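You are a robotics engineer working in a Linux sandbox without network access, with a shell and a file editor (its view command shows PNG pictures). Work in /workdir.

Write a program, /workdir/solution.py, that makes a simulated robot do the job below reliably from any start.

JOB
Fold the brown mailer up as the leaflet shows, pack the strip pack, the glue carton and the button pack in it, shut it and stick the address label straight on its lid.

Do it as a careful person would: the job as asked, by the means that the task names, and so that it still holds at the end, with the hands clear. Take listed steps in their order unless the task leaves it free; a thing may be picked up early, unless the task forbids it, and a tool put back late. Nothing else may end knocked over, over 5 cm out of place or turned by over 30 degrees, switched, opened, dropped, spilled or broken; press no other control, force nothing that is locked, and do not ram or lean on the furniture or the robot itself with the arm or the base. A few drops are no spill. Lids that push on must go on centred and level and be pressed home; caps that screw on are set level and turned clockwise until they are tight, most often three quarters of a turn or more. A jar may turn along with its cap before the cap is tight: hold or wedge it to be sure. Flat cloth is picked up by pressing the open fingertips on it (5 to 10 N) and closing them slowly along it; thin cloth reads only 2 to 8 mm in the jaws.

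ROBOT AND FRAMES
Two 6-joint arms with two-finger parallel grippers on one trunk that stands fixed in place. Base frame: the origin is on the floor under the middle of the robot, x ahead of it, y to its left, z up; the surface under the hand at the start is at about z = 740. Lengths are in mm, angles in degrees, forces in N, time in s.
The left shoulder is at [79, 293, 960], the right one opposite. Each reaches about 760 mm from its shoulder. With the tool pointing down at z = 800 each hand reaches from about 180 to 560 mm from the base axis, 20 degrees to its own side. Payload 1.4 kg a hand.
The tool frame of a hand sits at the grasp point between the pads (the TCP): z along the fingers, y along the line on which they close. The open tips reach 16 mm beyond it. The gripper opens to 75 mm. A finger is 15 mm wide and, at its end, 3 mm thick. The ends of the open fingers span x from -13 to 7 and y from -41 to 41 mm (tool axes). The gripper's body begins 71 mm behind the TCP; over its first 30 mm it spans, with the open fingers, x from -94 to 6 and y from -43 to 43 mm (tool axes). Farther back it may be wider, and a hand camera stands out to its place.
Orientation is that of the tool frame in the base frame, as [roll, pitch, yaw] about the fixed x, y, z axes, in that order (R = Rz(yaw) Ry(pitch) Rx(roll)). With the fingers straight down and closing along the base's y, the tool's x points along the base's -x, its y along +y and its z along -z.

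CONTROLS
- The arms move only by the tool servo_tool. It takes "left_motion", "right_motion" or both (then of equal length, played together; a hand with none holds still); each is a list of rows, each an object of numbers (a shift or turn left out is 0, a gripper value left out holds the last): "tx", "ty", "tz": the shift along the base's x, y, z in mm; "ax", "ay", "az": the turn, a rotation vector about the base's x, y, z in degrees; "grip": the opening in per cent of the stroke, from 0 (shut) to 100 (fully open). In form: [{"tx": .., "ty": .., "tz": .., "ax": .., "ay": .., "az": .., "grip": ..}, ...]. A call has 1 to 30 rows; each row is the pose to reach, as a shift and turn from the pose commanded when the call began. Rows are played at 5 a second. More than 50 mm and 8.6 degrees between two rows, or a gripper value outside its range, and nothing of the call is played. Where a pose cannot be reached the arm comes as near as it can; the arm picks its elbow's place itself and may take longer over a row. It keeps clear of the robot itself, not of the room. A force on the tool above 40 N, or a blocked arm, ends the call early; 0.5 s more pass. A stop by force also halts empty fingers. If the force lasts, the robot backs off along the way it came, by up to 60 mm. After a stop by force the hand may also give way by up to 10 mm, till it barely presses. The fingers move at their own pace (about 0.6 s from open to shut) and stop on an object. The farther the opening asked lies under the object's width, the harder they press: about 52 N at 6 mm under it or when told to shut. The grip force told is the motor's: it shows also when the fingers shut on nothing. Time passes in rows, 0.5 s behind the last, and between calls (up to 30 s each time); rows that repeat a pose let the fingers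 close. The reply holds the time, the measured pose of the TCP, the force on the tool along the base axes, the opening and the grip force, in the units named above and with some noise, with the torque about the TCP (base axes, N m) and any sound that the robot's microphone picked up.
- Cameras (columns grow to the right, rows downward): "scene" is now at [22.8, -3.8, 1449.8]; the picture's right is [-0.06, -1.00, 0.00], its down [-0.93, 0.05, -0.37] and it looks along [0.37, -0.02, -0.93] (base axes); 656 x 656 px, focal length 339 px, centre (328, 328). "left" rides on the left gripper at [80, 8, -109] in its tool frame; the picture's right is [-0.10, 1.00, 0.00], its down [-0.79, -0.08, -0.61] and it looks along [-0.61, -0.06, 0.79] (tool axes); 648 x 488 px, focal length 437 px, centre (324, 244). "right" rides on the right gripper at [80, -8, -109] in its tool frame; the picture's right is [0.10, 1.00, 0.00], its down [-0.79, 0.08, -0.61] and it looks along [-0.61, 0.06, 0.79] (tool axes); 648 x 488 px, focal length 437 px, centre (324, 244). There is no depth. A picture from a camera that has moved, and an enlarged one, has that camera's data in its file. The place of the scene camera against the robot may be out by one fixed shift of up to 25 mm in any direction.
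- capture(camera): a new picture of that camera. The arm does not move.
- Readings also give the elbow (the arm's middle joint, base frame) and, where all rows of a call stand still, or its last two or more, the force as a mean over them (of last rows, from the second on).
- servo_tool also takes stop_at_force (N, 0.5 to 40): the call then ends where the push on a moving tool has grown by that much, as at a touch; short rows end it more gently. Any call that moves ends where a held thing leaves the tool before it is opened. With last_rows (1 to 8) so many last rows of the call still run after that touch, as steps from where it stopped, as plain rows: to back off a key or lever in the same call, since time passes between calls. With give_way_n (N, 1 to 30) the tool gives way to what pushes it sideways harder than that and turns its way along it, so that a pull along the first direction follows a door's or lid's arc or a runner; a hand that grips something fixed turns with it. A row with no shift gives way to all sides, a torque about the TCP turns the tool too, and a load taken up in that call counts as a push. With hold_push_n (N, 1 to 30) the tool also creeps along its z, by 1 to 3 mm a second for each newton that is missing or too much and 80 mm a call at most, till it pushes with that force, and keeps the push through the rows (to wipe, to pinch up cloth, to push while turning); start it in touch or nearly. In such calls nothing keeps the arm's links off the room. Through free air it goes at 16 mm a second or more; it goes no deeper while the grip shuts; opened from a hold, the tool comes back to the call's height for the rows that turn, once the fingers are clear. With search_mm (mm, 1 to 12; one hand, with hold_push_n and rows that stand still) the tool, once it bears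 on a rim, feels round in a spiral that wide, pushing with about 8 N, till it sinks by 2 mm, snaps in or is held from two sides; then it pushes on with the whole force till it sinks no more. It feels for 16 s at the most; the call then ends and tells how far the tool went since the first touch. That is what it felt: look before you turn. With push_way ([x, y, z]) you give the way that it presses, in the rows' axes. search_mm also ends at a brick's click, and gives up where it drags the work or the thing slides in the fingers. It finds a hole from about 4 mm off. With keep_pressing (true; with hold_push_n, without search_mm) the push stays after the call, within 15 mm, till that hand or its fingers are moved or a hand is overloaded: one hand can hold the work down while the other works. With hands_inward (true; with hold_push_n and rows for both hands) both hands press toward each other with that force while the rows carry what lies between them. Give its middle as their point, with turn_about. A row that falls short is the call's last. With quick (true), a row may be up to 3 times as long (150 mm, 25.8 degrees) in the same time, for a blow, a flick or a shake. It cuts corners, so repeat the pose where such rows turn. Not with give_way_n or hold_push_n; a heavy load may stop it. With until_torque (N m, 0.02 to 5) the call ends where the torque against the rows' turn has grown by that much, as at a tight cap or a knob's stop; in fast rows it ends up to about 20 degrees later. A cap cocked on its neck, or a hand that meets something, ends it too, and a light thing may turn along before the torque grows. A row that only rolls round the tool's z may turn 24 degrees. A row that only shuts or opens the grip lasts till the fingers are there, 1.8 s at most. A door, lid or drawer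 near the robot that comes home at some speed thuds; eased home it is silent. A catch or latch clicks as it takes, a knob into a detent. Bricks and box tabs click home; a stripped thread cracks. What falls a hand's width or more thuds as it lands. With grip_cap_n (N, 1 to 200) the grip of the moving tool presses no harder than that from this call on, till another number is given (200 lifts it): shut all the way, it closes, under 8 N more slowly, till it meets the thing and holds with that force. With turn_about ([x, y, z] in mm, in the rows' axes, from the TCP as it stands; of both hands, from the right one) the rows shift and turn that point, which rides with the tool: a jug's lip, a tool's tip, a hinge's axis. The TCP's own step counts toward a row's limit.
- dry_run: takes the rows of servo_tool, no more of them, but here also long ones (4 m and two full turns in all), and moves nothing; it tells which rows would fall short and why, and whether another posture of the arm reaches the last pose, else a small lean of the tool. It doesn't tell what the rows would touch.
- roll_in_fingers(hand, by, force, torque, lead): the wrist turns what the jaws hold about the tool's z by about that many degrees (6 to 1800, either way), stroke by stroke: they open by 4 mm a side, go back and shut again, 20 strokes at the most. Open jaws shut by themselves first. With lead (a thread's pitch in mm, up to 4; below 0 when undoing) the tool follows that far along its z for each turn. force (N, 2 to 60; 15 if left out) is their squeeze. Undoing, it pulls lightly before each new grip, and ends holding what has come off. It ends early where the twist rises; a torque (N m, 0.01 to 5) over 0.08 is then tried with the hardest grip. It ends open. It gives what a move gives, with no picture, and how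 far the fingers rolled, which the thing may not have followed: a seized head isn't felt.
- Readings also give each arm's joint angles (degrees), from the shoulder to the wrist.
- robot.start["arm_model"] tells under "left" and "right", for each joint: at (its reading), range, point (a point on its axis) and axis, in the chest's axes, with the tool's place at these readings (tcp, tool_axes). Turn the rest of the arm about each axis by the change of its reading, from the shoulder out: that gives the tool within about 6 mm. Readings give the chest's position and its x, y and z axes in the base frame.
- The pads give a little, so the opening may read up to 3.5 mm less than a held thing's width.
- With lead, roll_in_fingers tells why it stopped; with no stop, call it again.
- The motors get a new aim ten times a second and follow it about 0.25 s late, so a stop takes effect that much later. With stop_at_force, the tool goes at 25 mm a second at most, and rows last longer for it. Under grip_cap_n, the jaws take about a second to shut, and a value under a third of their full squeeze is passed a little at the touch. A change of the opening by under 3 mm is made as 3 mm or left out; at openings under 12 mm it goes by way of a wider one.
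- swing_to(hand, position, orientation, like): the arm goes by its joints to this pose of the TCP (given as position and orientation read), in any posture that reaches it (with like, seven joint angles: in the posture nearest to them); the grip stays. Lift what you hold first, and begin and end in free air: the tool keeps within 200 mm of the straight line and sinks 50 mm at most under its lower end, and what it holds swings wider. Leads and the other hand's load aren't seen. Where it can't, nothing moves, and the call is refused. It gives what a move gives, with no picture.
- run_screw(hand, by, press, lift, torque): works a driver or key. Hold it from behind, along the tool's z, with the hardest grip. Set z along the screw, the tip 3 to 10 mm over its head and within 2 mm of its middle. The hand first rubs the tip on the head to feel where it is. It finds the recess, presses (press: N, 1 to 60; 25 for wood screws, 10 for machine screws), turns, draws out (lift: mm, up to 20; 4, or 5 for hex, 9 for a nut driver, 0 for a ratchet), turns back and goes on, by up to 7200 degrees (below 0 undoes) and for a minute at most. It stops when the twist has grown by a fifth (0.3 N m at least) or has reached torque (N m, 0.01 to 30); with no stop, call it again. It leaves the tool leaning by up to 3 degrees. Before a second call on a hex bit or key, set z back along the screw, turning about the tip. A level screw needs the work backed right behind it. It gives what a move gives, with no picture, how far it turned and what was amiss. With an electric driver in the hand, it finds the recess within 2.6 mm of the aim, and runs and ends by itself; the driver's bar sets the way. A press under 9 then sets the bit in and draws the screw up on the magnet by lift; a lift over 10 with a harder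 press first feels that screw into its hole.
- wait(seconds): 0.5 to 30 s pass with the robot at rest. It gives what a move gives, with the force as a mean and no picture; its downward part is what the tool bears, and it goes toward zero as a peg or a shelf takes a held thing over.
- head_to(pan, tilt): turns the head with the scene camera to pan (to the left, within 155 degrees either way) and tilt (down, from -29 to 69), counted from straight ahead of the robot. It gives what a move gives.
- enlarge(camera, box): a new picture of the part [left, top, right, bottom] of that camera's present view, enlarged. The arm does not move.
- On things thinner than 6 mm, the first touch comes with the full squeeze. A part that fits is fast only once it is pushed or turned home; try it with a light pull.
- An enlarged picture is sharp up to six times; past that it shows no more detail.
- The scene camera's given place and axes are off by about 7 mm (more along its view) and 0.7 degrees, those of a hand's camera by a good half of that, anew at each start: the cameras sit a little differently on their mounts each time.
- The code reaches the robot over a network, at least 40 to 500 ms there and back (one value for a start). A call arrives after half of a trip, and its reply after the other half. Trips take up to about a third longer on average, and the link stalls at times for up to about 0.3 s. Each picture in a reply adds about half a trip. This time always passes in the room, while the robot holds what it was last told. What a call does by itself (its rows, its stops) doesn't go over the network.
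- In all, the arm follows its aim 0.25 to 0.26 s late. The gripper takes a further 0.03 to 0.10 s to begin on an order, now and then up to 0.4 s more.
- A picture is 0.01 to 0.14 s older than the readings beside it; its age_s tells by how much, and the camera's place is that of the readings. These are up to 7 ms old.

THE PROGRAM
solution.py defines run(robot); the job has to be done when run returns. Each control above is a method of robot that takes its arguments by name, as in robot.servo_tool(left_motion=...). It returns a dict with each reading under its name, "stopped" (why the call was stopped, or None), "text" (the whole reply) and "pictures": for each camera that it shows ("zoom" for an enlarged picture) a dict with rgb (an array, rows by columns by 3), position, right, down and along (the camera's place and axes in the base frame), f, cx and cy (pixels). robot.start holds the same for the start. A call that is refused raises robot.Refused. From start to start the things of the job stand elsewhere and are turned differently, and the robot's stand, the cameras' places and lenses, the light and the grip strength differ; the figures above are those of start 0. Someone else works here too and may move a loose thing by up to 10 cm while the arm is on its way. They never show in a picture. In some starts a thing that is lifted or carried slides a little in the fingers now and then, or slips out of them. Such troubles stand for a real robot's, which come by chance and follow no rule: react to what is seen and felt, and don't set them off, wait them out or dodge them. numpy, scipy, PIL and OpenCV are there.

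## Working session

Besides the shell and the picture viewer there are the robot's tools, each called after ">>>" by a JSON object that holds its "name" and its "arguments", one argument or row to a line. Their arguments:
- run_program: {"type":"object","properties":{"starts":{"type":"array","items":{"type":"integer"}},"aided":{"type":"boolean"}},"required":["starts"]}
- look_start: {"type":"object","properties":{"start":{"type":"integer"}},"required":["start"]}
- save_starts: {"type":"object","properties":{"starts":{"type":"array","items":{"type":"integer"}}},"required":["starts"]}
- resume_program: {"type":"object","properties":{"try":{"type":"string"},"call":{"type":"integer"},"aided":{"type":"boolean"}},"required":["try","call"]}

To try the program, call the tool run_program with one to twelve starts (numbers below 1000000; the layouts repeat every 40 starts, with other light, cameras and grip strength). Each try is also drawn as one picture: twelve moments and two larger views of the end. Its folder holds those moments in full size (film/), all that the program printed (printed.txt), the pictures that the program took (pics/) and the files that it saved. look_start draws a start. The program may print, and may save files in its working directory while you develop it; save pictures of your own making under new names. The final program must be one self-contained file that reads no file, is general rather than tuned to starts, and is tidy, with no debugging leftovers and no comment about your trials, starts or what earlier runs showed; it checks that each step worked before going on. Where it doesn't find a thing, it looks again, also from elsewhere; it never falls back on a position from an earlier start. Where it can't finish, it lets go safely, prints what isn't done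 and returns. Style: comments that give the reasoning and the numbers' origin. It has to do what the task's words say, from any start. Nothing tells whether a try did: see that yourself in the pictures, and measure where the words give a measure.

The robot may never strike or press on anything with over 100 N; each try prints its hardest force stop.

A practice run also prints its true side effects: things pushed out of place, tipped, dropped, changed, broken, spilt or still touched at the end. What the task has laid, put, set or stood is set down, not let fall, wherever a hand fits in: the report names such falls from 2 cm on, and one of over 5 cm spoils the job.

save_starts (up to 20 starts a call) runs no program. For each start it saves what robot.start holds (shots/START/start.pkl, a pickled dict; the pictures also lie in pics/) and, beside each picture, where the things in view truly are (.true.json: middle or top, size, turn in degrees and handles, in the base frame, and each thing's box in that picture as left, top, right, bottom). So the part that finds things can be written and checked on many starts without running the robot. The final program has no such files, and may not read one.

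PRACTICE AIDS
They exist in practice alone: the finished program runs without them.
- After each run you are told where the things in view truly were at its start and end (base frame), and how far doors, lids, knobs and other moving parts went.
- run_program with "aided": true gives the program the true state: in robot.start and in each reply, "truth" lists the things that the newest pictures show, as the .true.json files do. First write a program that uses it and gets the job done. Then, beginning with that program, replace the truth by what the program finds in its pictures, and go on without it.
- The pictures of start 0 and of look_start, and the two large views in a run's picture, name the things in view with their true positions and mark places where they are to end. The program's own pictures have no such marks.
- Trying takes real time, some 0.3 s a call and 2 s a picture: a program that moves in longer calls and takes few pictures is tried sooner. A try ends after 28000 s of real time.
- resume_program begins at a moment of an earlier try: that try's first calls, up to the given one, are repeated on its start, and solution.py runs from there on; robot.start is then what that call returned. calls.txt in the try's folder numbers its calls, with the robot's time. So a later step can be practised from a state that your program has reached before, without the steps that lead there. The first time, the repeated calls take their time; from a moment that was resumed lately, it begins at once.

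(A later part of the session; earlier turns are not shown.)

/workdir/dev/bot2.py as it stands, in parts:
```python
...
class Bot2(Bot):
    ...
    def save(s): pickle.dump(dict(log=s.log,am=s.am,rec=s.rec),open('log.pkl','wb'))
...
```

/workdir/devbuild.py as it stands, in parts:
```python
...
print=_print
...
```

```bash
cd /workdir; sed -n 1,140p src/d_see.py
```

```text
# ---------------------------------------------------------------- pictures

def along_edges(outline, step):
    """Points along a convex outline and the outward normals there."""
    points, normals = [], []
    for a, b, normal in zip(outline, np.roll(outline, -1, 0), outward(outline)):
        count = int(norm(b - a) / step)
        points += [a + (b - a) * (k + 0.5) / count for k in range(count)]
        normals += [normal] * count
    return np.array(points), np.array(normals)


def cut_edges(name):
    """Points and normals along those edges of a panel that are no creases."""
    points, normals = along_edges(PANELS[name][3], 4)
    beyond = at_height(points + 2 * normals, 0)
    cut = np.all([slab_distance(np.eye(4), other, 0, beyond) > 0 for *_, other in PANELS.values()], 0)
    u, v = np.abs(points.T)
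    cut &= (v > 13) | (name != 'front')                 # the thumb notch
    cut &= (v < 257) | (np.abs(u - 35.5) > 15)          # the tabs
    return at_height(points[cut], CARD), at_height(normals[cut], 0)


EDGES = {name: cut_edges(name) for name in PANELS}
RIM, RIM_NORMALS = (np.vstack(part) for part in zip(*EDGES.values()))


class Picture:
    """What a camera saw, where that camera was, and which pixels the arms leave clear."""

    def __init__(self, shot, side=None):
        self.camera = side
        self.rgb = cv2.GaussianBlur(shot['rgb'].astype('f'), (0, 0), 0.7)
        self.brown = self.rgb @ np.float32([1.15, 0, -1])
        self.clear = np.ones_like(self.brown)
        self.focal, self.centre = shot['f'], np.array([shot['cx'], shot['cy']])
        axes = np.array([shot['right'], shot['down'], shot['along']]).T
        self.given = self.pose = frame(shot['position'], turn(turn_vector(axes)))

    def project(self, points, pose=None):
        local = carry(inv(self.pose if pose is None else pose), points)
        return local[..., :2] / np.maximum(local[..., 2:], 1) * self.focal + self.centre

    def hide(self, centres, radii):
        depths = carry(inv(self.pose), centres)[:, 2]
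        for pixel, depth, radius in zip(self.project(centres), depths, radii):
            if depth > 1.5 * radius:
                # A ball looks larger toward the rim of a wide picture.
                slant = np.hypot(1, norm(pixel - self.centre) / self.focal)
                cv2.circle(self.clear, pixel.astype(int).tolist(),
                           int(min(slant, 2) * radius * self.focal / depth), 0, -1)

    @staticmethod
    def read(image, pixels):
        """The image between its pixels; 0 outside it."""
        places = np.clip(np.atleast_3d(pixels.T).T - 0.5, -9, 9999).astype('f')
        values = cv2.remap(image, places, None, cv2.INTER_LINEAR)
        return values.reshape(*pixels.shape[:-1], *image.shape[2:])

    def from_above(self, image, z):
        """The image as a map over GRID, right for what lies at this height."""
        return self.read(image, self.project(at_height(GRID, z)))

    def behind(self, points):
        """The places on the table that these points hide."""
        rays = points - self.pose[:3, 3]
        return points + rays * (TABLE - points[..., 2:]) / rays[..., 2:]

    def steps(self, image, points, normals, reach):
        """Where the image falls most steeply across each edge point, within reach pixels:
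        those pixels, the directions across the edge, and the steepness."""
        pixels = self.project(points)
        across = self.project(points + np.cross(normals, (0, 0, 1))) - pixels
        across = across[:, ::-1] * [1, -1] / (norm(across, axis=1)[:, None] + 1e-9)
        across *= np.sign(np.sum(across * (self.project(points + normals) - pixels), 1))[:, None]
        offsets = np.arange(-reach - 1, reach + 1.1, 0.5)
        lines = pixels[:, None] + offsets[:, None] * across[:, None]
        values, clear = self.read(image, lines), self.read(self.clear, lines) > 0.99
        fall = (values[:, :-2] - values[:, 2:]) * (clear[:, :-2] & clear[:, 2:])
        before, here, after = fall[:, :-2], fall[:, 1:-1], fall[:, 2:]
        # Of two clear steps the nearer one is taken.
        worth = np.minimum(here, 0.6 * np.percentile(here.max(1), 90)) * (1 - 0.3 * np.abs(offsets[2:-2]) / reach)
        pick = np.arange(len(points)), np.argmax(worth * (here >= np.maximum(before, after)), 1)
        fine = (after - before)[pick] / np.maximum(2 * (2 * here - before - after)[pick], 1e-3)
        return (pixels + (offsets[2:-2][pick[1]] + np.clip(fine, -1, 1) / 2)[:, None] * across, across,
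                here[pick] * clear[:, len(offsets) // 2])


def match(score, outlines, yaws, near=None, reach=np.inf, ring=16):
    """The pose on the table at which the outlines cover most of a map's score and have least of
    it round them, and the mean score by which they do."""
    half = int((max(norm(outline, axis=1).max() for outline in outlines) + ring) / CELL) + 2
    allowed = near is None or norm(GRID - near[:2, 3], axis=2) < reach
    best = (-np.inf, None)
    for yaw in yaws:
        stamp = np.zeros((2 * half + 1,) * 2, 'f')
        for outline in outlines:
            corners = outline @ turn((0, 0, yaw))[:2, :2].T / CELL + half
            cv2.fillConvexPoly(stamp, np.round(8 * corners[:, ::-1]).astype('i4'), 1, shift=3)
        stamp = 2 * stamp - cv2.dilate(stamp, np.ones((2 * int(ring / CELL) + 1,) * 2))
        fit = cv2.filter2D(score.astype('f'), -1, stamp, borderType=cv2.BORDER_CONSTANT)
        fit = np.where(allowed, fit / np.abs(stamp).sum(), -1)
        if fit.max() > best[0]:
            best = (fit.max(), flat(*GRID[np.unravel_index(fit.argmax(), fit.shape)], yaw))
    return best[::-1]


def find_blank(picture, near=None):
    """The flat blank's pose to some millimetres, as this picture has it."""
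    brown, clear = (picture.from_above(image, TABLE + CARD) for image in (picture.brown, picture.clear))
    card = np.percentile(picture.brown, 98)
    score = np.clip(4 * brown / card - 2, -1, 1) * clear
    outlines = [outline for *_, outline in PANELS.values()]
    if near is None:
        near = match(score, outlines, range(0, 360, 6))[0]
    return match(score, outlines, yaw_of(near) + np.arange(-10, 11, 2), near, 80)[0]


def align(picture, box):
    """Move the picture's camera until the flat blank's edges lie where it shows them. Returns the
    weights of that pose's six errors, or None if the edges do not fit."""
    start = picture.pose = box @ inv(find_blank(picture, box)) @ picture.pose
    points, normals, change = carry(box, RIM), RIM_NORMALS @ box[:3, :3].T, np.zeros(6)
    for reach in (30, 20, 12, 6, 4, 3):
        pixels, across, steep = picture.steps(picture.brown, points, normals, reach)
        seen = steep > 0.25 * np.percentile(steep, 95)
        if seen.sum() < 60:
            return None

        def misses(change):
            off = picture.project(points[seen], nudged(start, change)) - pixels[seen]
            return np.r_[np.sum(off * across[seen], 1), change * np.repeat([0.01, 0.03], 3) * reach]

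        fit = least_squares(misses, change, loss='cauchy', f_scale=reach / 5)
        change, picture.pose = fit.x, nudged(start, fit.x)
    if np.sum(np.abs(fit.fun) < 1) < 0.7 * picture.read(picture.clear, picture.project(points)).sum():
        return None
    # However sharp the picture, the arm's model holds only to 0.5 mm and 0.1 degrees.
```

```bash
cd /workdir; cat > m121.py <<'E'
from PIL import Image, ImageDraw
import glob,os,numpy as np
out=[]
for d in sorted(glob.glob('runs/112_start*')+glob.glob('runs/120_start*')):
    ns=sorted(int(os.path.basename(p)[:3]) for p in glob.glob(d+'/pics/*_zoom.png'))
    print(d[5:],[(n,n-p) for p,n in zip(ns,ns[1:]) if n-p>=27][:8])
    for p,n,q in zip(ns,ns[1:],ns[2:]):
        if 29<=n-p<=34 and q-n>=28: out.append((d,n,q-n)); break
W=280
im=Image.new('RGB',(W*7,W*4))
for k,(d,n,g) in enumerate(out):
    p=Image.open(f'{d}/pics/{n:03d}_zoom.png').convert('RGB'); w,h=p.size; p=p.crop((0,int(h*.33),int(w*.55),int(h*.88))).resize((W,W))
    ImageDraw.Draw(p).text((3,3),f'{d[-4:]} {n} +{g}',fill='yellow')
    im.paste(p,(k%7*W,k//7*W))
im.save('m121.png')
E
python3 m121.py; sed -n 1,200p src/b_arm.py
```

```text
112_start1000 [(93, 85), (122, 29), (372, 30), (403, 31), (447, 32), (692, 29), (752, 30)]
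112_start1001 [(91, 83), (119, 28), (408, 33), (436, 28), (479, 32), (715, 29), (775, 30)]
112_start1002 [(87, 79), (115, 28), (465, 31), (501, 36), (554, 31), (797, 29), (856, 29)]
112_start1003 [(96, 88), (124, 28), (376, 31), (404, 28), (448, 31), (738, 30), (806, 29)]
112_start1004 [(91, 83), (121, 30), (422, 30), (453, 31), (496, 31), (775, 30), (833, 30)]
112_start1007 [(90, 82), (118, 28), (415, 33), (446, 31), (489, 31), (793, 30), (852, 29)]
112_start1010 [(89, 80), (118, 29), (265, 27), (461, 30), (488, 27), (541, 30), (804, 29), (863, 29)]
112_start1012 [(94, 86), (121, 27), (385, 30), (416, 31), (458, 31), (754, 31), (848, 29)]
112_start1014 [(88, 80), (117, 29), (408, 32), (438, 30), (482, 31), (781, 29)]
112_start1016 [(94, 86), (121, 27), (389, 30), (419, 30), (461, 31), (554, 27), (749, 29), (809, 30)]
112_start1018 [(89, 81), (118, 29), (448, 31), (517, 45), (560, 31), (813, 29), (872, 29)]
112_start1020 [(95, 87), (122, 27), (449, 32), (479, 30), (522, 31), (812, 31), (871, 30)]
120_start1022 [(91, 83), (464, 32), (500, 36), (532, 32), (819, 29), (879, 29)]
120_start1023 [(90, 82), (418, 30), (458, 40), (500, 30), (538, 30), (603, 31), (640, 30)]
120_start1024 [(88, 80), (383, 29), (570, 31), (600, 30), (641, 29), (857, 27), (946, 31)]
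120_start1025 [(90, 82), (368, 32), (409, 41), (452, 31)]
120_start1026 [(92, 84), (355, 31), (383, 28), (427, 32), (628, 27), (715, 29), (775, 30)]
120_start1027 [(92, 84), (119, 27), (400, 31), (428, 28), (481, 31), (756, 30), (786, 30), (848, 29)]
120_start1028 [(90, 82), (118, 28)]
120_start1029 [(91, 83), (122, 31), (429, 31), (466, 37), (509, 31), (794, 31), (854, 29)]
120_start1030 [(92, 84), (120, 28), (389, 30), (429, 40), (472, 30), (536, 31), (576, 32), (615, 32)]
120_start1031 [(90, 82), (117, 27), (370, 30), (398, 28), (440, 31), (678, 30), (754, 30)]
120_start1032 [(92, 84), (120, 28), (385, 32), (421, 36), (463, 30), (593, 27), (732, 30), (792, 29)]
120_start1054 [(91, 83), (119, 28), (387, 31), (424, 37), (458, 34), (502, 32), (826, 30), (886, 30)]


# ---------------------------------------------------------------- one arm

JOINTS = [0, 1, 3, 4, 5, 6]     # the third of the seven readings is no joint
TIP = 16.0                      # the fingertips lie this far beyond the TCP
# Friction makes each joint trail its command by this much (measured in free moves).
LAG = np.array([0.35, 1.3, 0.95, 1.15, 1.1, 0.85])
# N m per radian with which the joints pull toward their command.
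STIFFNESS = np.array([80, 80, 80, 10, 10, 10.0])
NOTHING = np.zeros((0, 3))
CAMERA = 21     # radius of the ball round a hand's camera


def hand_balls(gap):
    """Balls (x, y, z, radius) in the tool frame that cover the gripper and its camera."""
    balls = [(x, y, -63, 14) for x in (-82, -57, -31, -6) for y in (-32, -11, 11, 32)]
    balls += [(-44, 0, -95, 32), (-44, 0, -125, 32), (-80, 0, -90, 20), (-44, 0, -166, 40),
              (80, 0, -115, CAMERA), (45, 0, -115, 9), (15, 0, -115, 9)]
    # A finger is a wedge: straight on the camera's side, sloping at 45 degrees on the other.
    for z, back, thick, count in ((14, -4, 2.5, 2), (6, -12, 4, 2), (-4, -22, 7, 3),
                                  (-14, -33, 12, 3), (-26, -48, 17, 3), (-41, -85, 24, 4)):
        balls += [(x, side * (gap + thick) / 2, z, thick / 2) for side in (1, -1)
                  for x in np.linspace(back + thick / 2, 7 - thick / 2, count)]
    return np.array(balls, float)


class Arm:
    """Kinematics of one arm, for many postures at once, as it is read and as it truly stands."""

    load = NOTHING      # corners of what the hand carries, in the tool frame
    adrift = True       # whether its command is known only roughly
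    push = 0            # how hard it is told to push
    effort = 1.0        # and the share of that push which the robot allows

    def __init__(self, side, start):
        self.side, self.name = side, 'left' if side == LEFT else 'right'
        model, chest = start['arm_model'][self.name], np.array(start['chest position'])
        self.zero = np.array(model['at'])[JOINTS]
        self.limits = np.array(model['range'])[JOINTS].T
        self.points = np.array(model['point'])[JOINTS] + chest
        self.axes = np.array([unit(model['axis'][j]) for j in JOINTS])
        self.home = frame(model['tcp'] + chest, turn(turn_vector(np.array(model['tool_axes']).T)))
        # Rows: joint offsets, sag per N m of weight, shift and turn of the foot and of the camera.
        self.error = np.zeros((4, 6))
        self.gap = start[self.name + '_finger_gap']
        self.relax(start)
        self.command = self.nominal(self.aim)[0][0]

    def joints(self, reading):
        return np.array(reading[self.name + '_joint angles'])[JOINTS]

    def relax(self, reading):
        """Aim at where the arm stands."""
        self.aim, self.drag, self.push = self.joints(reading), np.zeros(6), 0
        self.ordered = (self.aim, 0)

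    def nominal(self, q):
        """Tool poses, joint points and joint axes by the robot's own model."""
        q = np.atleast_2d(q)
        spin, shift = np.tile(np.eye(3), (len(q), 1, 1)), np.zeros((len(q), 3))
        points, axes = [], []
        for point, axis, angle in zip(self.points, self.axes, (q - self.zero).T):
            points.append(spin @ point + shift)
            axes.append(spin @ axis)
            skew = np.cross(np.eye(3), axis)
            spin = spin @ (np.eye(3) + sin(angle)[:, None, None] * skew
                           + (1 - cos(angle))[:, None, None] * (skew @ skew))
            shift = points[-1] - spin @ point
        poses = np.tile(np.eye(4), (len(q), 1, 1))
        poses[:, :3, :3], poses[:, :3, 3] = spin, shift
        return poses @ self.home, np.stack(points, 1), np.stack(axes, 1)

    def true(self, q, error=None):
        """The same with the calibrated errors."""
        offset, sag, foot = (self.error if error is None else error)[:3]
        poses, points, axes = self.nominal(q)
        # Rough masses (kg) of the links beyond each joint: only the load's shape matters.
        centres = [points[:, 1:3].mean(1), points[:, 2:4].mean(1), points[:, 4], points[:, 5],
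                   (poses @ [-35, 0, -100, 1])[:, :3]]
        weight = np.zeros((len(poses), 6))
        for last, (mass, centre) in enumerate(zip((1.2, 0.9, 0.45, 0.4, 0.75), centres), 2):
            lever = np.cross(axes[:, :last], centre[:, None] - points[:, :last])
            weight[:, :last] -= 9.81e-3 * mass * lever[..., 2]
        poses, points, axes = self.nominal(q + offset + sag * weight)
        base = frame(self.points[0] + foot[:3], turn(foot[3:])) @ frame(-self.points[0])
        return base @ poses, carry(base, points), axes @ base[:3, :3].T

    def camera(self, q, given, error=None):
        """The true pose of the hand's camera, from the one that comes with its picture."""
        error = self.error if error is None else error
        return nudged(np.squeeze(self.true(q, error)[0] @ inv(self.nominal(q)[0])) @ given, error[3])

    def roughly(self, goals):
        """Joint angles for these poses in closed form: the wrist lies in the arm's upright plane,
        in which the second to fourth joints turn. The lengths are those of the arm's model."""
        goals = mirrored(self.side, frame(-np.r_[self.points[0, :2], self.points[1, 2]]) @ goals)
        x, y, z = (goals[:, :3] @ (-44, 0, -166.3, 1)).T
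        out = np.c_[x, y, 0 * z] / np.hypot(x, y)[:, None]
        ahead, aside, up = np.einsum('kpi,pij->kpj', [out, np.cross((0, 0, 1), out), 0 * out + (0, 0, 1)],
                                     goals[:, :3, :3])
        pitch = np.pi + np.arctan2(-ahead[:, 2], -up[:, 2])
        rolled = np.cos(pitch)[:, None] * ahead - np.sin(pitch)[:, None] * up
        # Height and distance from the shoulder as a complex number.
        wrist = z + 1j * (np.hypot(x, y) - 20) - 74 * np.exp(1j * pitch)
        elbow = np.arccos(np.clip((np.abs(wrist) ** 2 - 264 ** 2 - 252.2 ** 2) / (2 * 264 * 252.2), -0.99, 0.99))
        shoulder = np.angle(wrist / (264 + 252.2 * np.exp(1j * elbow)))
        elbow += np.arctan2(60, 245)
        return np.degrees(np.c_[-np.arctan2(y, x), shoulder, elbow, pitch - shoulder - elbow,
                                np.arccos(-aside[:, 2]), np.arctan2(rolled[:, 1], rolled[:, 0])])

    def solve(self, goals):
        """Joint readings at which the tool truly has these poses, and by how much it misses."""
        goals = np.array(goals)
        q = np.clip(self.roughly(goals) - self.error[0], *self.limits)
        short, busy = np.full(len(q), np.inf), np.arange(len(q))
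        for _ in range(10):
            poses, points, axes = self.true(q[busy])
            twist = turn_vector(goals[busy, :3, :3] @ poses[:, :3, :3].transpose(0, 2, 1))
            # A degree of twist counts like 3 mm.
            miss = np.hstack([goals[busy, :3, 3] - poses[:, :3, 3], 3 * twist])
            slope = np.concatenate([np.radians(np.cross(axes, poses[:, None, :3, 3] - points)),
                                    3 * axes], 2)
            step = np.linalg.solve(slope @ slope.transpose(0, 2, 1) + 0.02 * np.eye(6),
                                   slope @ miss[..., None])[..., 0]
            step /= np.maximum(1, np.abs(step).max(1, keepdims=True) / 30)
            moved = np.clip(q[busy] + step, self.limits[0] + 3, self.limits[1] - 3) - q[busy]
            q[busy], short[busy] = q[busy] + moved, norm(miss, axis=1)
            busy = busy[np.abs(moved).max(1) > 0.05]
            if not len(busy):
                break
        return q, short

    def slack(self, q, miss):
        """How far these postures are from the joints' limits, a degree counting like 3 mm.
        A nearly straight elbow is hard to steer."""
        angles = np.minimum(q - self.limits[0] - (4, 4, 22, 4, 4, 4), self.limits[1] - 4 - q).min(1)
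        return np.where(miss > 1, -10 - miss, 3 * angles)

    def balls(self, q, gap, as_read=False):
        """Centres (postures, balls, 3) and radii of balls round hand, wrist and both long links."""
        poses, points, axes = self.nominal(q) if as_read else self.true(q)
        hand = np.vstack([hand_balls(gap), np.insert(self.load, 3, 4, 1)])
        motor = points[:, 4] - 27 * axes[:, 4]
        links = [points[:, j] + share * (points[:, j - 1] - points[:, j])
                 for j in (3, 2) for share in (0, 0.2, 0.4, 0.6, 0.8)]
        centres = hand[:, :3] @ poses[:, :3, :3].transpose(0, 2, 1) + poses[:, None, :3, 3]
        centres = np.concatenate([centres, np.stack([points[:, 4], motor, *links], 1)], 1)
        return centres, np.r_[hand[:, 3], 38, 40, [45] * len(links)]

    def levers(self, q):
        """Metres that the fingertips move for a radian of each joint, and the joints' axes."""
        poses, points, axes = self.nominal(q)
        return np.cross(axes, (poses @ [0, 0, TIP, 1])[:, None, :3] - points) / 1000, axes

    def give(self, way):
        """Millimetres by which a newton along this direction holds the fingertips back."""
        return 1000 * np.sum((self.levers(self.aim)[0] @ way) ** 2 / STIFFNESS)

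    def wind(self, q, force):
        """How far the joints' commands must lie beyond q for the fingertips to push with force."""
        levers, axes = self.levers(q)
        wind = np.degrees(np.sum(levers * np.reshape(force, (-1, 1, 3)), 2) / STIFFNESS)
        # More than 21 degrees between tool and command would come near the robot's force stop.
        return wind / np.maximum(1, norm(wind[:, None] @ axes, axis=2) / 21)

    def order(self, q, force):
        """Aim at the posture q, the fingertips pushing with force: the joints' commands for that
        in free air, and what the push adds to them."""
        # A joint that has moved 0.1 degrees one way is sliding that way against its friction.
        self.drag = np.clip(self.drag + (q - self.aim) / 0.1, -1, 1)
        self.aim, self.push = q, norm(force)
        self.effort = self.effort if self.push else 1.0
        self.ordered = (q + LAG * self.drag, self.wind(q, force)[0])
        return self.ordered

    def pose_for(self, free, wind):
        return self.nominal(np.clip(free + self.effort * wind, self.limits[0] + 0.3, self.limits[1] - 0.3))[0][0]

    def overdone(self, trouble):
        """Whether this only means that the push it was told to give is more than the robot allows."""
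        if f'({self.name} hand): the arm was blocked' in trouble:
            return self.push > 6 and self.effort > 0.6
        return (self.push > 12 and self.effort > 0.6
                and bool(re.search(self.name + r' hand(\): the force| out of reach)', trouble)))

    def row(self, pose, gap):
        """The row of servo_tool that commands this pose."""
        change = np.r_[pose[:3, 3] - self.command[:3, 3],
                       turn_vector(pose[:3, :3] @ self.command[:3, :3].T)]
        row = dict(zip(('tx', 'ty', 'tz', 'ax', 'ay', 'az'), change.tolist()))
        if gap is not None:
            row['grip'] = float(np.clip(gap / 0.75, 0, 100))
        return row
```

View /workdir/m121.png

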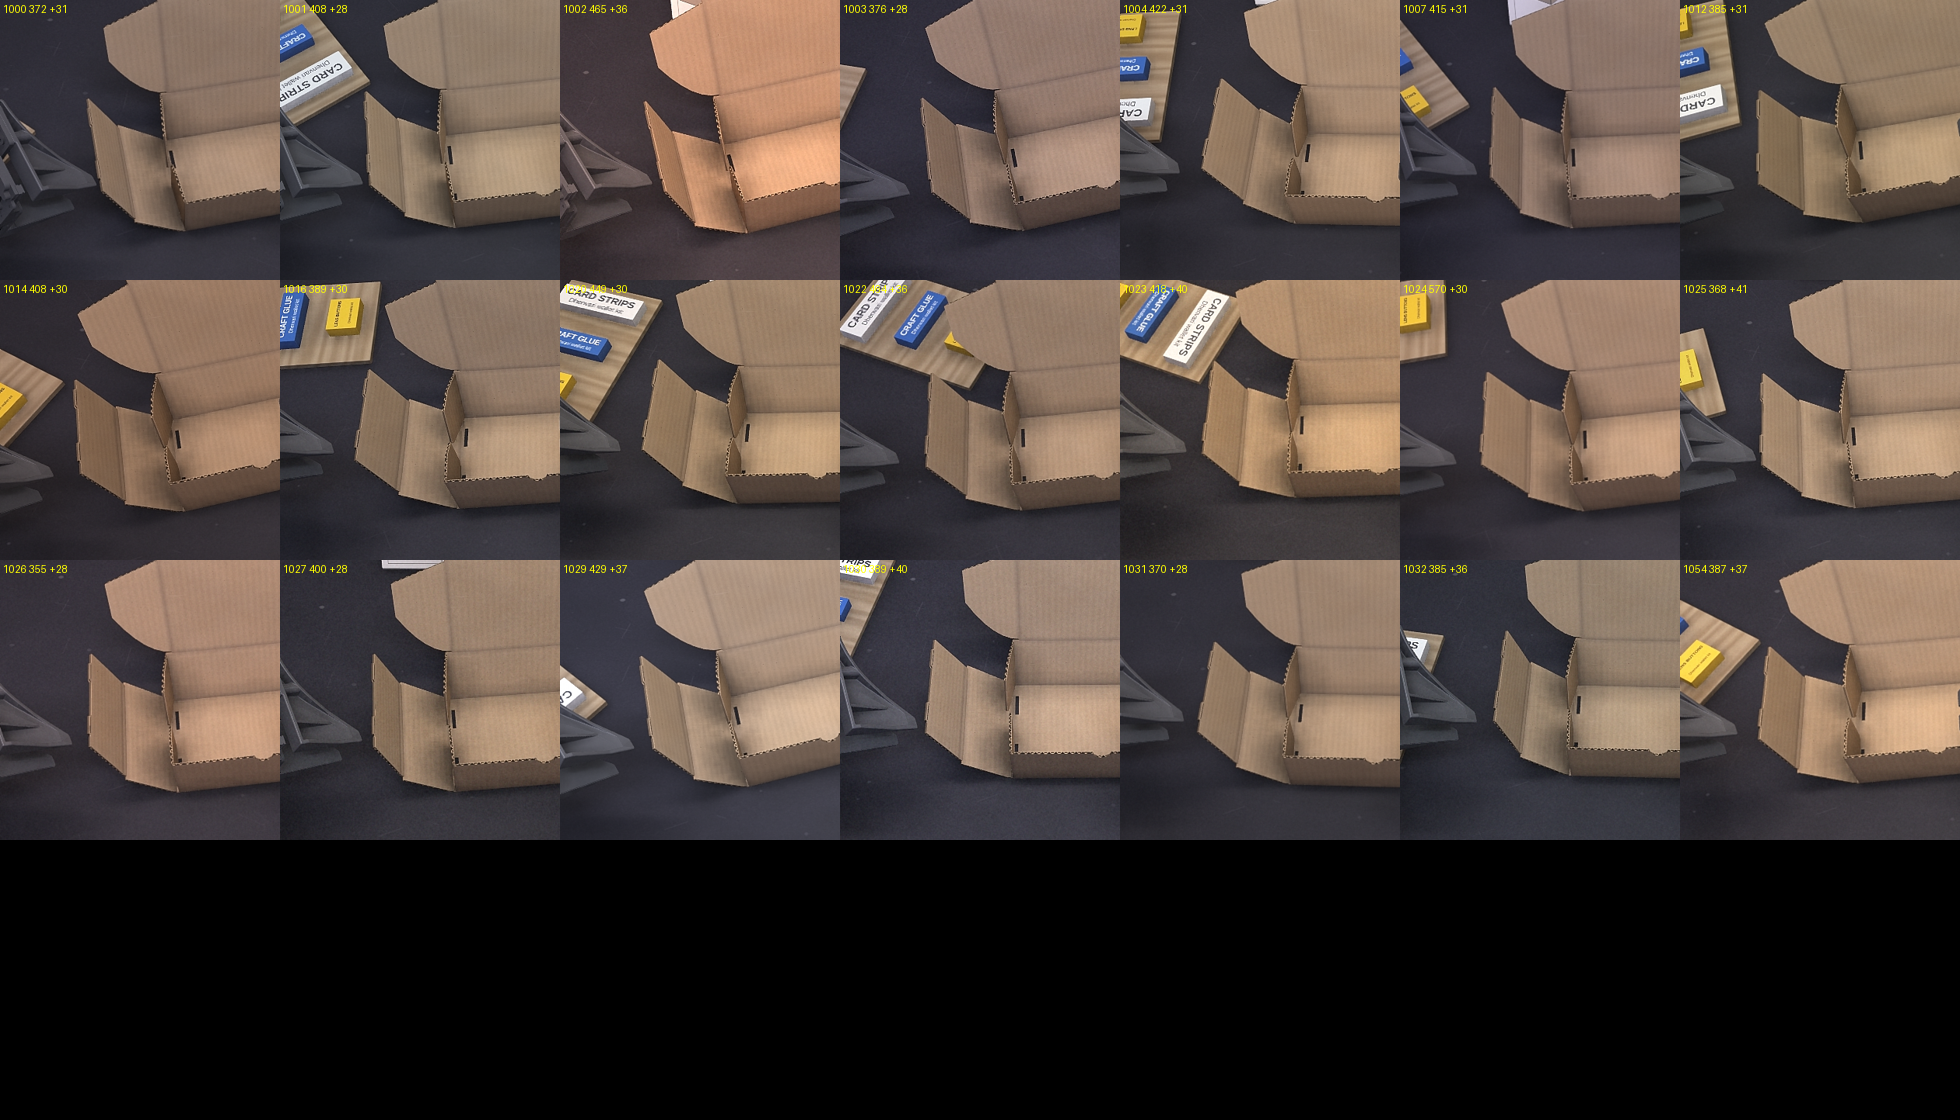

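```bash
cd /workdir; cat > m122.py <<'E'
from PIL import Image, ImageDraw
out=[('120_start1022',500),('120_start1022',532),('120_start1054',424),('120_start1054',458),('120_start1029',466),('120_start1032',421),('112_start1002',501),('112_start1018',448),('112_start1018',517),('120_start1023',458),('120_start1025',409),('120_start1030',429)]
W=320
im=Image.new('RGB',(W*6,W*2))
for k,(d,n) in enumerate(out):
    p=Image.open(f'runs/{d}/pics/{n:03d}_zoom.png').convert('RGB'); w,h=p.size; p=p.crop((0,int(h*.33),int(w*.6),int(h*.93))).resize((W,W))
    ImageDraw.Draw(p).text((3,3),f'{d[-4:]} {n}',fill='yellow')
    im.paste(p,(k%6*W,k//6*W))
im.save('m122.png')
E
python3 m122.py; cat mk.sh; cat src/x_dev.py; ls dev | tail -8; tail -n 30 dev/$(ls -t dev | head -1); for s in 1023 1025 1030 1026; do grep -n enlarge runs/120_start$s/calls.txt | awk '{printf "%s@%s ",$1,$2}' | cut -c1-700; echo; ls runs/120_start$s/film | tr '\n' ' '; echo; done
```

```text
cd /workdir; cat src/[a-w]_*.py src/x_dev.py dev/$1.py > solution.py


# ================= development hooks (not part of the final program)
import pickle, os, re, time
JOB=[None]; WALL0=time.time(); WALL=4500
np.set_printoptions(precision=1,suppress=True,linewidth=200)
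TN={'front wall':'front','back wall':'back','lid':'lid','tuck flap':'tuck'}
for _s,_n in ((1,'left'),(-1,'right')):
    for _a,_b in (('front ear','front ear'),('back ear','back ear'),('lid wing','wing'),('outer wall','outer'),('wall top','top'),('inner wall','inner')): TN[_n+' '+_a]=(_b,_s)
def short(k): return k if isinstance(k,str) else 'LR'[k[1]<0]+''.join(w[:1 if ' ' in k[0] else 3] for w in k[0].split())
def truth_state(truth):
    d={t['name'].replace('brown mailer','').strip():t for t in truth or []}; ang={TN[k]:t['now'] for k,t in d.items() if k in TN}
    A=[];B=[]
    if '' in d: A.append((0,0)); B.append(d['']['centre'][:2])
    for k,t in d.items():
        if k in TN and PANELS[TN[k]][0]=='floor': A.append(PANELS[TN[k]][1]); B.append(t['pivot'][:2])
    if len(A)<2: return None,ang,d
    A=np.array(A,float)@[1,1j]; B=np.array(B,float)@[1,1j]; r=np.sum((B-B.mean())*np.conj(A-A.mean())); r/=abs(r); c=B.mean()-r*A.mean()
    return flat(c.real,c.imag,np.degrees(np.angle(r))),ang,d
def tell(job,label='',side=None,off=(2,0,16)):
    if type(job.robot).__name__ in('Fake','NoneType'): return
    M,ang,d=truth_state(job.reading.get('truth')); last=job.__dict__.setdefault('told',{}); s=''
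    if side: s=str(job.box[:3,:3].T@(carry(job.actual(side),off)-carry(job.pose(side),off)))
    if job.holder: s+=' F%.0f'%norm(job.reading[job.arms[job.holder[0]].name+'_force'])
    if M is not None:
        p=np.r_[M[:2,3],yaw_of(M),d.get('',{}).get('tilt',0)]
        if np.abs(p-last.get('p',1e3)).max()>1: s+=' box'+str(p); last['p']=p
    for k,a in ang.items():
        if abs(a-last.get(k,0))>1.5: s+=' %s=%.0f'%(short(k),a); last[k]=a
    TELL.append('%.0f %s %s'%(job.reading['t'],label,s))
STATES={}; BIG={}
def keep(job):
    JOB[0]=job
    if 't' in job.reading:
        st={k:v for k,v in job.__dict__.items() if k not in('robot','reading','overview','obstacles') and not callable(v)}
        big=(job.__dict__.get('overview'),dict(job.obstacles)); key=(id(big[0]),*[id(v) for v in big[1].values()]); BIG.setdefault(key,big)
        STATES[job.reading['t']]=(pickle.dumps(st),BIG[key])
def _play(self,*a,_p=Rig.play,**k):
    "play" in self.__dict__ or keep(self)
    try: return _p(self,*a,**k)
    finally:
        "play" in self.__dict__ or keep(self)
Rig.play=_play
def _send(self,goals,_s=Rig.send,**k):
    od={s:sum(a.ordered) for s,a in self.arms.items()}
    if time.time()-WALL0>WALL and type(self.robot).__name__!='Fake': raise RuntimeError('wall time')
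    try: return _s(self,goals,**k)
    finally:
        note_truth(self)
        if 'left_force' in self.reading: self.devi=[(od[s]-a.joints(self.reading)).round().astype(int).tolist() for s,a in self.arms.items()]+[np.round(self.reading[a.name+'_force']).astype(int).tolist() for a in self.arms.values()]
        for l in self.reading.get('text','').split('\n'):
            if re.search('sound|heard|click|thud|left the tool|short by|stopped|Stopped',l): TELL.append('  !! %s %s'%(self.reading['t'],l[:330 if 'short by' in l else 110]))
Rig.send=_send
def back(robot,run,t=None,cls=None):
    import glob
    S=pickle.load(open(glob.glob('/workdir/runs/%s*/states.pkl'%run)[0],'rb')); t=robot.start['t'] if type(robot).__name__!='Fake' else t or max(S)
    k=max(x for x in S if x<t+.6); assert t-k<2.5 or type(robot).__name__=="Fake",(k,t)
    cls=cls or Job; job=cls.__new__(cls); job.__dict__.update(pickle.loads(S[k][0])); job.overview,job.obstacles=S[k][1][0],dict(S[k][1][1]); job.robot=robot; job.reading=robot.start; [setattr(a,'ordered',(a.ordered,0)) for a in job.arms.values() if not isinstance(a.ordered,tuple)]; [setattr(a,'side',s) for s,a in job.arms.items()]; job.told={}; JOB[0]=job; return job
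import sys as _sys
for _c in [v for v in list(globals().values()) if isinstance(v,type) and v.__module__==__name__]:
    _c.__module__='sol'
_m=type(_sys)('sol'); _m.__dict__.update(globals()); _sys.modules['sol']=_m
def run(robot):
    import traceback
    try: trial(robot)
    except Exception as e:
        print('FAILED',repr(e),[f.lineno for f in traceback.extract_tb(e.__traceback__)][1:])
        if 'stopped' in repr(e): print(JOB[0].reading['stopped'],[l for l in JOB[0].reading['text'].split('\n') if not re.match(r'(left|right)_(pos|ori|ft|el|gr|fin)|chest|head|t:',l)])
    if JOB[0]: keep(JOB[0])
    pickle.dump(STATES,open('states.pkl','wb')); open('tell.txt','w').write('\n'.join(TELL)); print('cpu %.0f mem %d'%(time.process_time(),__import__('resource').getrusage(0).ru_maxrss/1024))
def thing(job,name):
    for t in job.reading.get('truth') or []:
        if t['name']==name: return t
def told(job,name):
    t=thing(job,name); print('   ',name,t and (t['centre'],t['size'],t['yaw'],t.get('tilt'),t.get('foot_top_z')))
def zoom(job,point,half=45):
    if type(job.robot).__name__ in('Fake','NoneType'): return
    p=job.__dict__.get('scene') or job.robot.capture(camera='scene')['pictures']['scene']; job.scene={k:v for k,v in p.items() if k!='rgb'}
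    c=np.array([p['right'],p['down'],p['along']])@(np.array(point)-p['position']); u,v=c[:2]/c[2]*p['f']+[p['cx'],p['cy']]
    job.reading=dict(job.reading,truth=job.robot.enlarge(camera='scene',box=[int(u-half),int(v-half),int(u+half),int(v+half)]).get('truth'))
LOOKS=[]; TELL=[]
def note_truth(job):
    M,ang,d=truth_state(job.reading.get('truth')); T=job.__dict__.setdefault('true',dict(M=None,angles={},when={}))
    T['angles'].update(ang); T['when'].update({k:job.reading['t'] for k in ang})
    if M is None and '' in d:
        N=flat(*d['']['centre'][:2],d['']['yaw']+90)
        if T['M'] is None or rows_needed(T['M'],N,2.5,1.2)>1: M=N
    if M is not None: T['M']=M; T['tilt']=d.get('',{}).get('tilt',0)
def dev_trouble(job): print('   ',job.reading['t'],(job.reading.get('stopped') or '')[:75],job.__dict__.get('devi'),[l[:150] for l in job.reading.get('text','').split('\n') if 'short' in l][:1])
def _print(*a,_p=print,**k):
    TELL.append(' '.join(map(str,a))); str(a[0]).startswith(('   ','==')) or _p(*a,**k)
print=_print
def checked_look(job,*creases,_l=Watcher.look):
    if type(job.robot).__name__ in('Fake','NoneType'): return
    got=[]; rb=job.robot; pics=[]; before=(job.box,dict(job.angles)); seen=job.seen
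    class R:
        def enlarge(s,**k): got.append(rb.enlarge(**k)); return got[-1]
    def picture(**k): pics.append(Eyes.picture(job,**k)); return pics[-1]
    job.robot=R(); job.picture=picture
    try: _l(job,*creases)
    finally:
        job.robot=rb; del job.picture; shot=got[-1]['pictures']['zoom']; p=pics[-1]
        job.reading=dict(job.reading,truth=got[-1].get('truth')); note_truth(job); M,ang=job.true['M'],job.true['angles']; s=''
        if M is not None:
            if not hasattr(job,'offset'): job.offset=job.box@inv(M)
            d=inv(job.offset@M)@job.box
            if rows_needed(np.eye(4),d,4,1.5)>1: s+=' OFF'+str(np.r_[d[:2,3],yaw_of(d)])
            s+=''.join(' %s:%.0f/%.0f'%(short(k),job.angles[k],a) for k,a in ang.items() if abs(a-job.angles[k])>8 and job.reading['t']-job.true['when'][k]<1 and k[0] not in('top','inner'))
        with open('looks.pks','ab') as f: pickle.dump(dict(t=job.reading['t'],creases=creases,before=before,seen=seen,locked=job.locked,box=job.box,angles=dict(job.angles),true=job.true,pose=p.pose,clear=cv2.imencode('.png',(255*p.clear).astype('u1'))[1],
            shot=dict(shot,rgb=cv2.imencode('.jpg',shot['rgb'],[1,97])[1]),card=job.cards[None]),f)
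    print('   %.0f'%job.reading['t'],np.r_[job.box[:2,3],yaw_of(job.box)].round(),' '.join('%s=%.0f'%(short(k),a) for k,a in job.angles.items() if abs(a-seen.get(k,0))>4 or k in creases),s,'mis%s'%np.round(1000*np.array(job.misfit)) if max(job.misfit)>.01 else '')
Watcher.look=checked_look
p2.py
par36.py
q1.py
q2.py
q3.py
r1.py
r2.py
r3.py
H=0
def trial(robot):
    job=back(robot,'116_start28'); job.look=lambda *a: None
    def shot(what=''):
        r=robot.capture(camera='right'); t=[t for t in r.get('truth') or [] if t['name']=='address label']
        t=t and t[0]; tip=carry(job.actual(RIGHT),(0,0,TIP))
        print('%.0f'%job.reading['t'],what,'tip',tip.round(),'label',t and (t['centre'],t['size'],t['yaw'],t.get('tilt')))
    globals()['LABEL_PLACE']=flat(1,-20,0,LID_TOP+H)
    stay=job.stay
    def stay2(side,gap=None,**k):
        if gap==12: shot('low')
        stay(side,gap,**k)
    job.stay=stay2
    job.lay_label(); shot('laid')
7:7@13.3 69:69@162.3 91:91@229.9 111:111@269.5 128:128@314.2 147:147@356.8 162:162@396.1 176:176@446.1 188:188@482.1 202:202@521.3 215:215@561.1 235:235@633.8 259:259@703.4 279:279@748.9 299:299@793.2 319:319@834.5 339:339@878.5 368:368@941.4 406:406@1031.0 418:418@1065.5 447:447@1127.5 454:454@1143.5 483:483@1207.4 491:491@1221.3 492:492@1223.2 504:504@1256.0 516:516@1280.5 546:546@1343.5 553:553@1359.7 582:582@1423.9 589:589@1440.6 

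00_0s.png 01_45s.png 02_102s.png 03_152s.png 04_235s.png 05_331s.png 06_513s.png 07_703s.png 08_868s.png 09_1023s.png 10_1263s.png 11_1445s.png 
7:7@12.5 71:71@159.1 94:94@233.1 105:105@258.2 120:120@293.2 134:134@336.8 148:148@375.4 168:168@449.5 190:190@511.1 202:202@538.5 222:222@578.0 242:242@619.9 262:262@660.0 282:282@701.7 294:294@738.8 325:325@799.8 364:364@879.4 375:375@915.6 405:405@978.3 413:413@993.0 414:414@995.7 415:415@1001.0 420:420@1013.7 421:421@1015.9 422:422@1021.5 

00_0s.png 01_45s.png 02_74s.png 03_129s.png 04_160s.png 05_240s.png 06_302s.png 07_438s.png 08_550s.png 09_762s.png 10_898s.png 11_1043s.png 
7:7@14.8 71:71@181.2 95:95@256.4 106:106@284.8 121:121@324.5 136:136@367.9 150:150@409.8 163:163@448.4 177:177@489.9 190:190@530.9 210:210@606.6 232:232@671.4 252:252@720.8 272:272@769.4 292:292@817.4 312:312@868.1 341:341@940.1 379:379@1032.2 391:391@1076.7 420:420@1146.3 428:428@1163.9 429:429@1166.9 441:441@1204.6 452:452@1230.8 482:482@1299.4 489:489@1316.5 520:520@1390.3 527:527@1407.2 558:558@1482.2 565:565@1500.9 

00_0s.png 01_48s.png 02_98s.png 03_154s.png 04_241s.png 05_339s.png 06_536s.png 07_740s.png 08_914s.png 09_1068s.png 10_1316s.png 11_1505s.png 
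7:7@13.6 71:71@183.4 93:93@265.1 108:108@307.2 122:122@353.9 136:136@398.0 156:156@476.5 178:178@544.9 198:198@597.4 210:210@627.6 230:230@677.8 242:242@709.2 262:262@757.9 282:282@807.2 311:311@887.4 337:337@953.5 349:349@998.0 379:379@1065.0 401:401@1119.6 409:409@1138.7 417:417@1164.2 418:418@1165.6 441:441@1228.2 442:442@1229.1 443:443@1233.6 465:465@1286.2 466:466@1287.1 467:467@1291.8 488:488@1343.8 489:489@1344.8 501:501@1382.7 512:512@1410.3 536:536@1469.5 547:547@1504.4 573:573@1568.2 597:597@1631.7 617:617@1686.2 629:629@1724.2 658:658@1788.7 659:659@1790.2 669:669@1811.6 686:686@1861.4 687:687@1862.3 716:716@1914.1 717:717@1915.1 

00_0s.png 01_60s.png 02_101s.png 03_176s.png 04_291s.png 05_463s.png 06_651s.png 07_896s.png 08_1110s.png 09_1381s.png 10_1614s.png 11_1915s.png 
```

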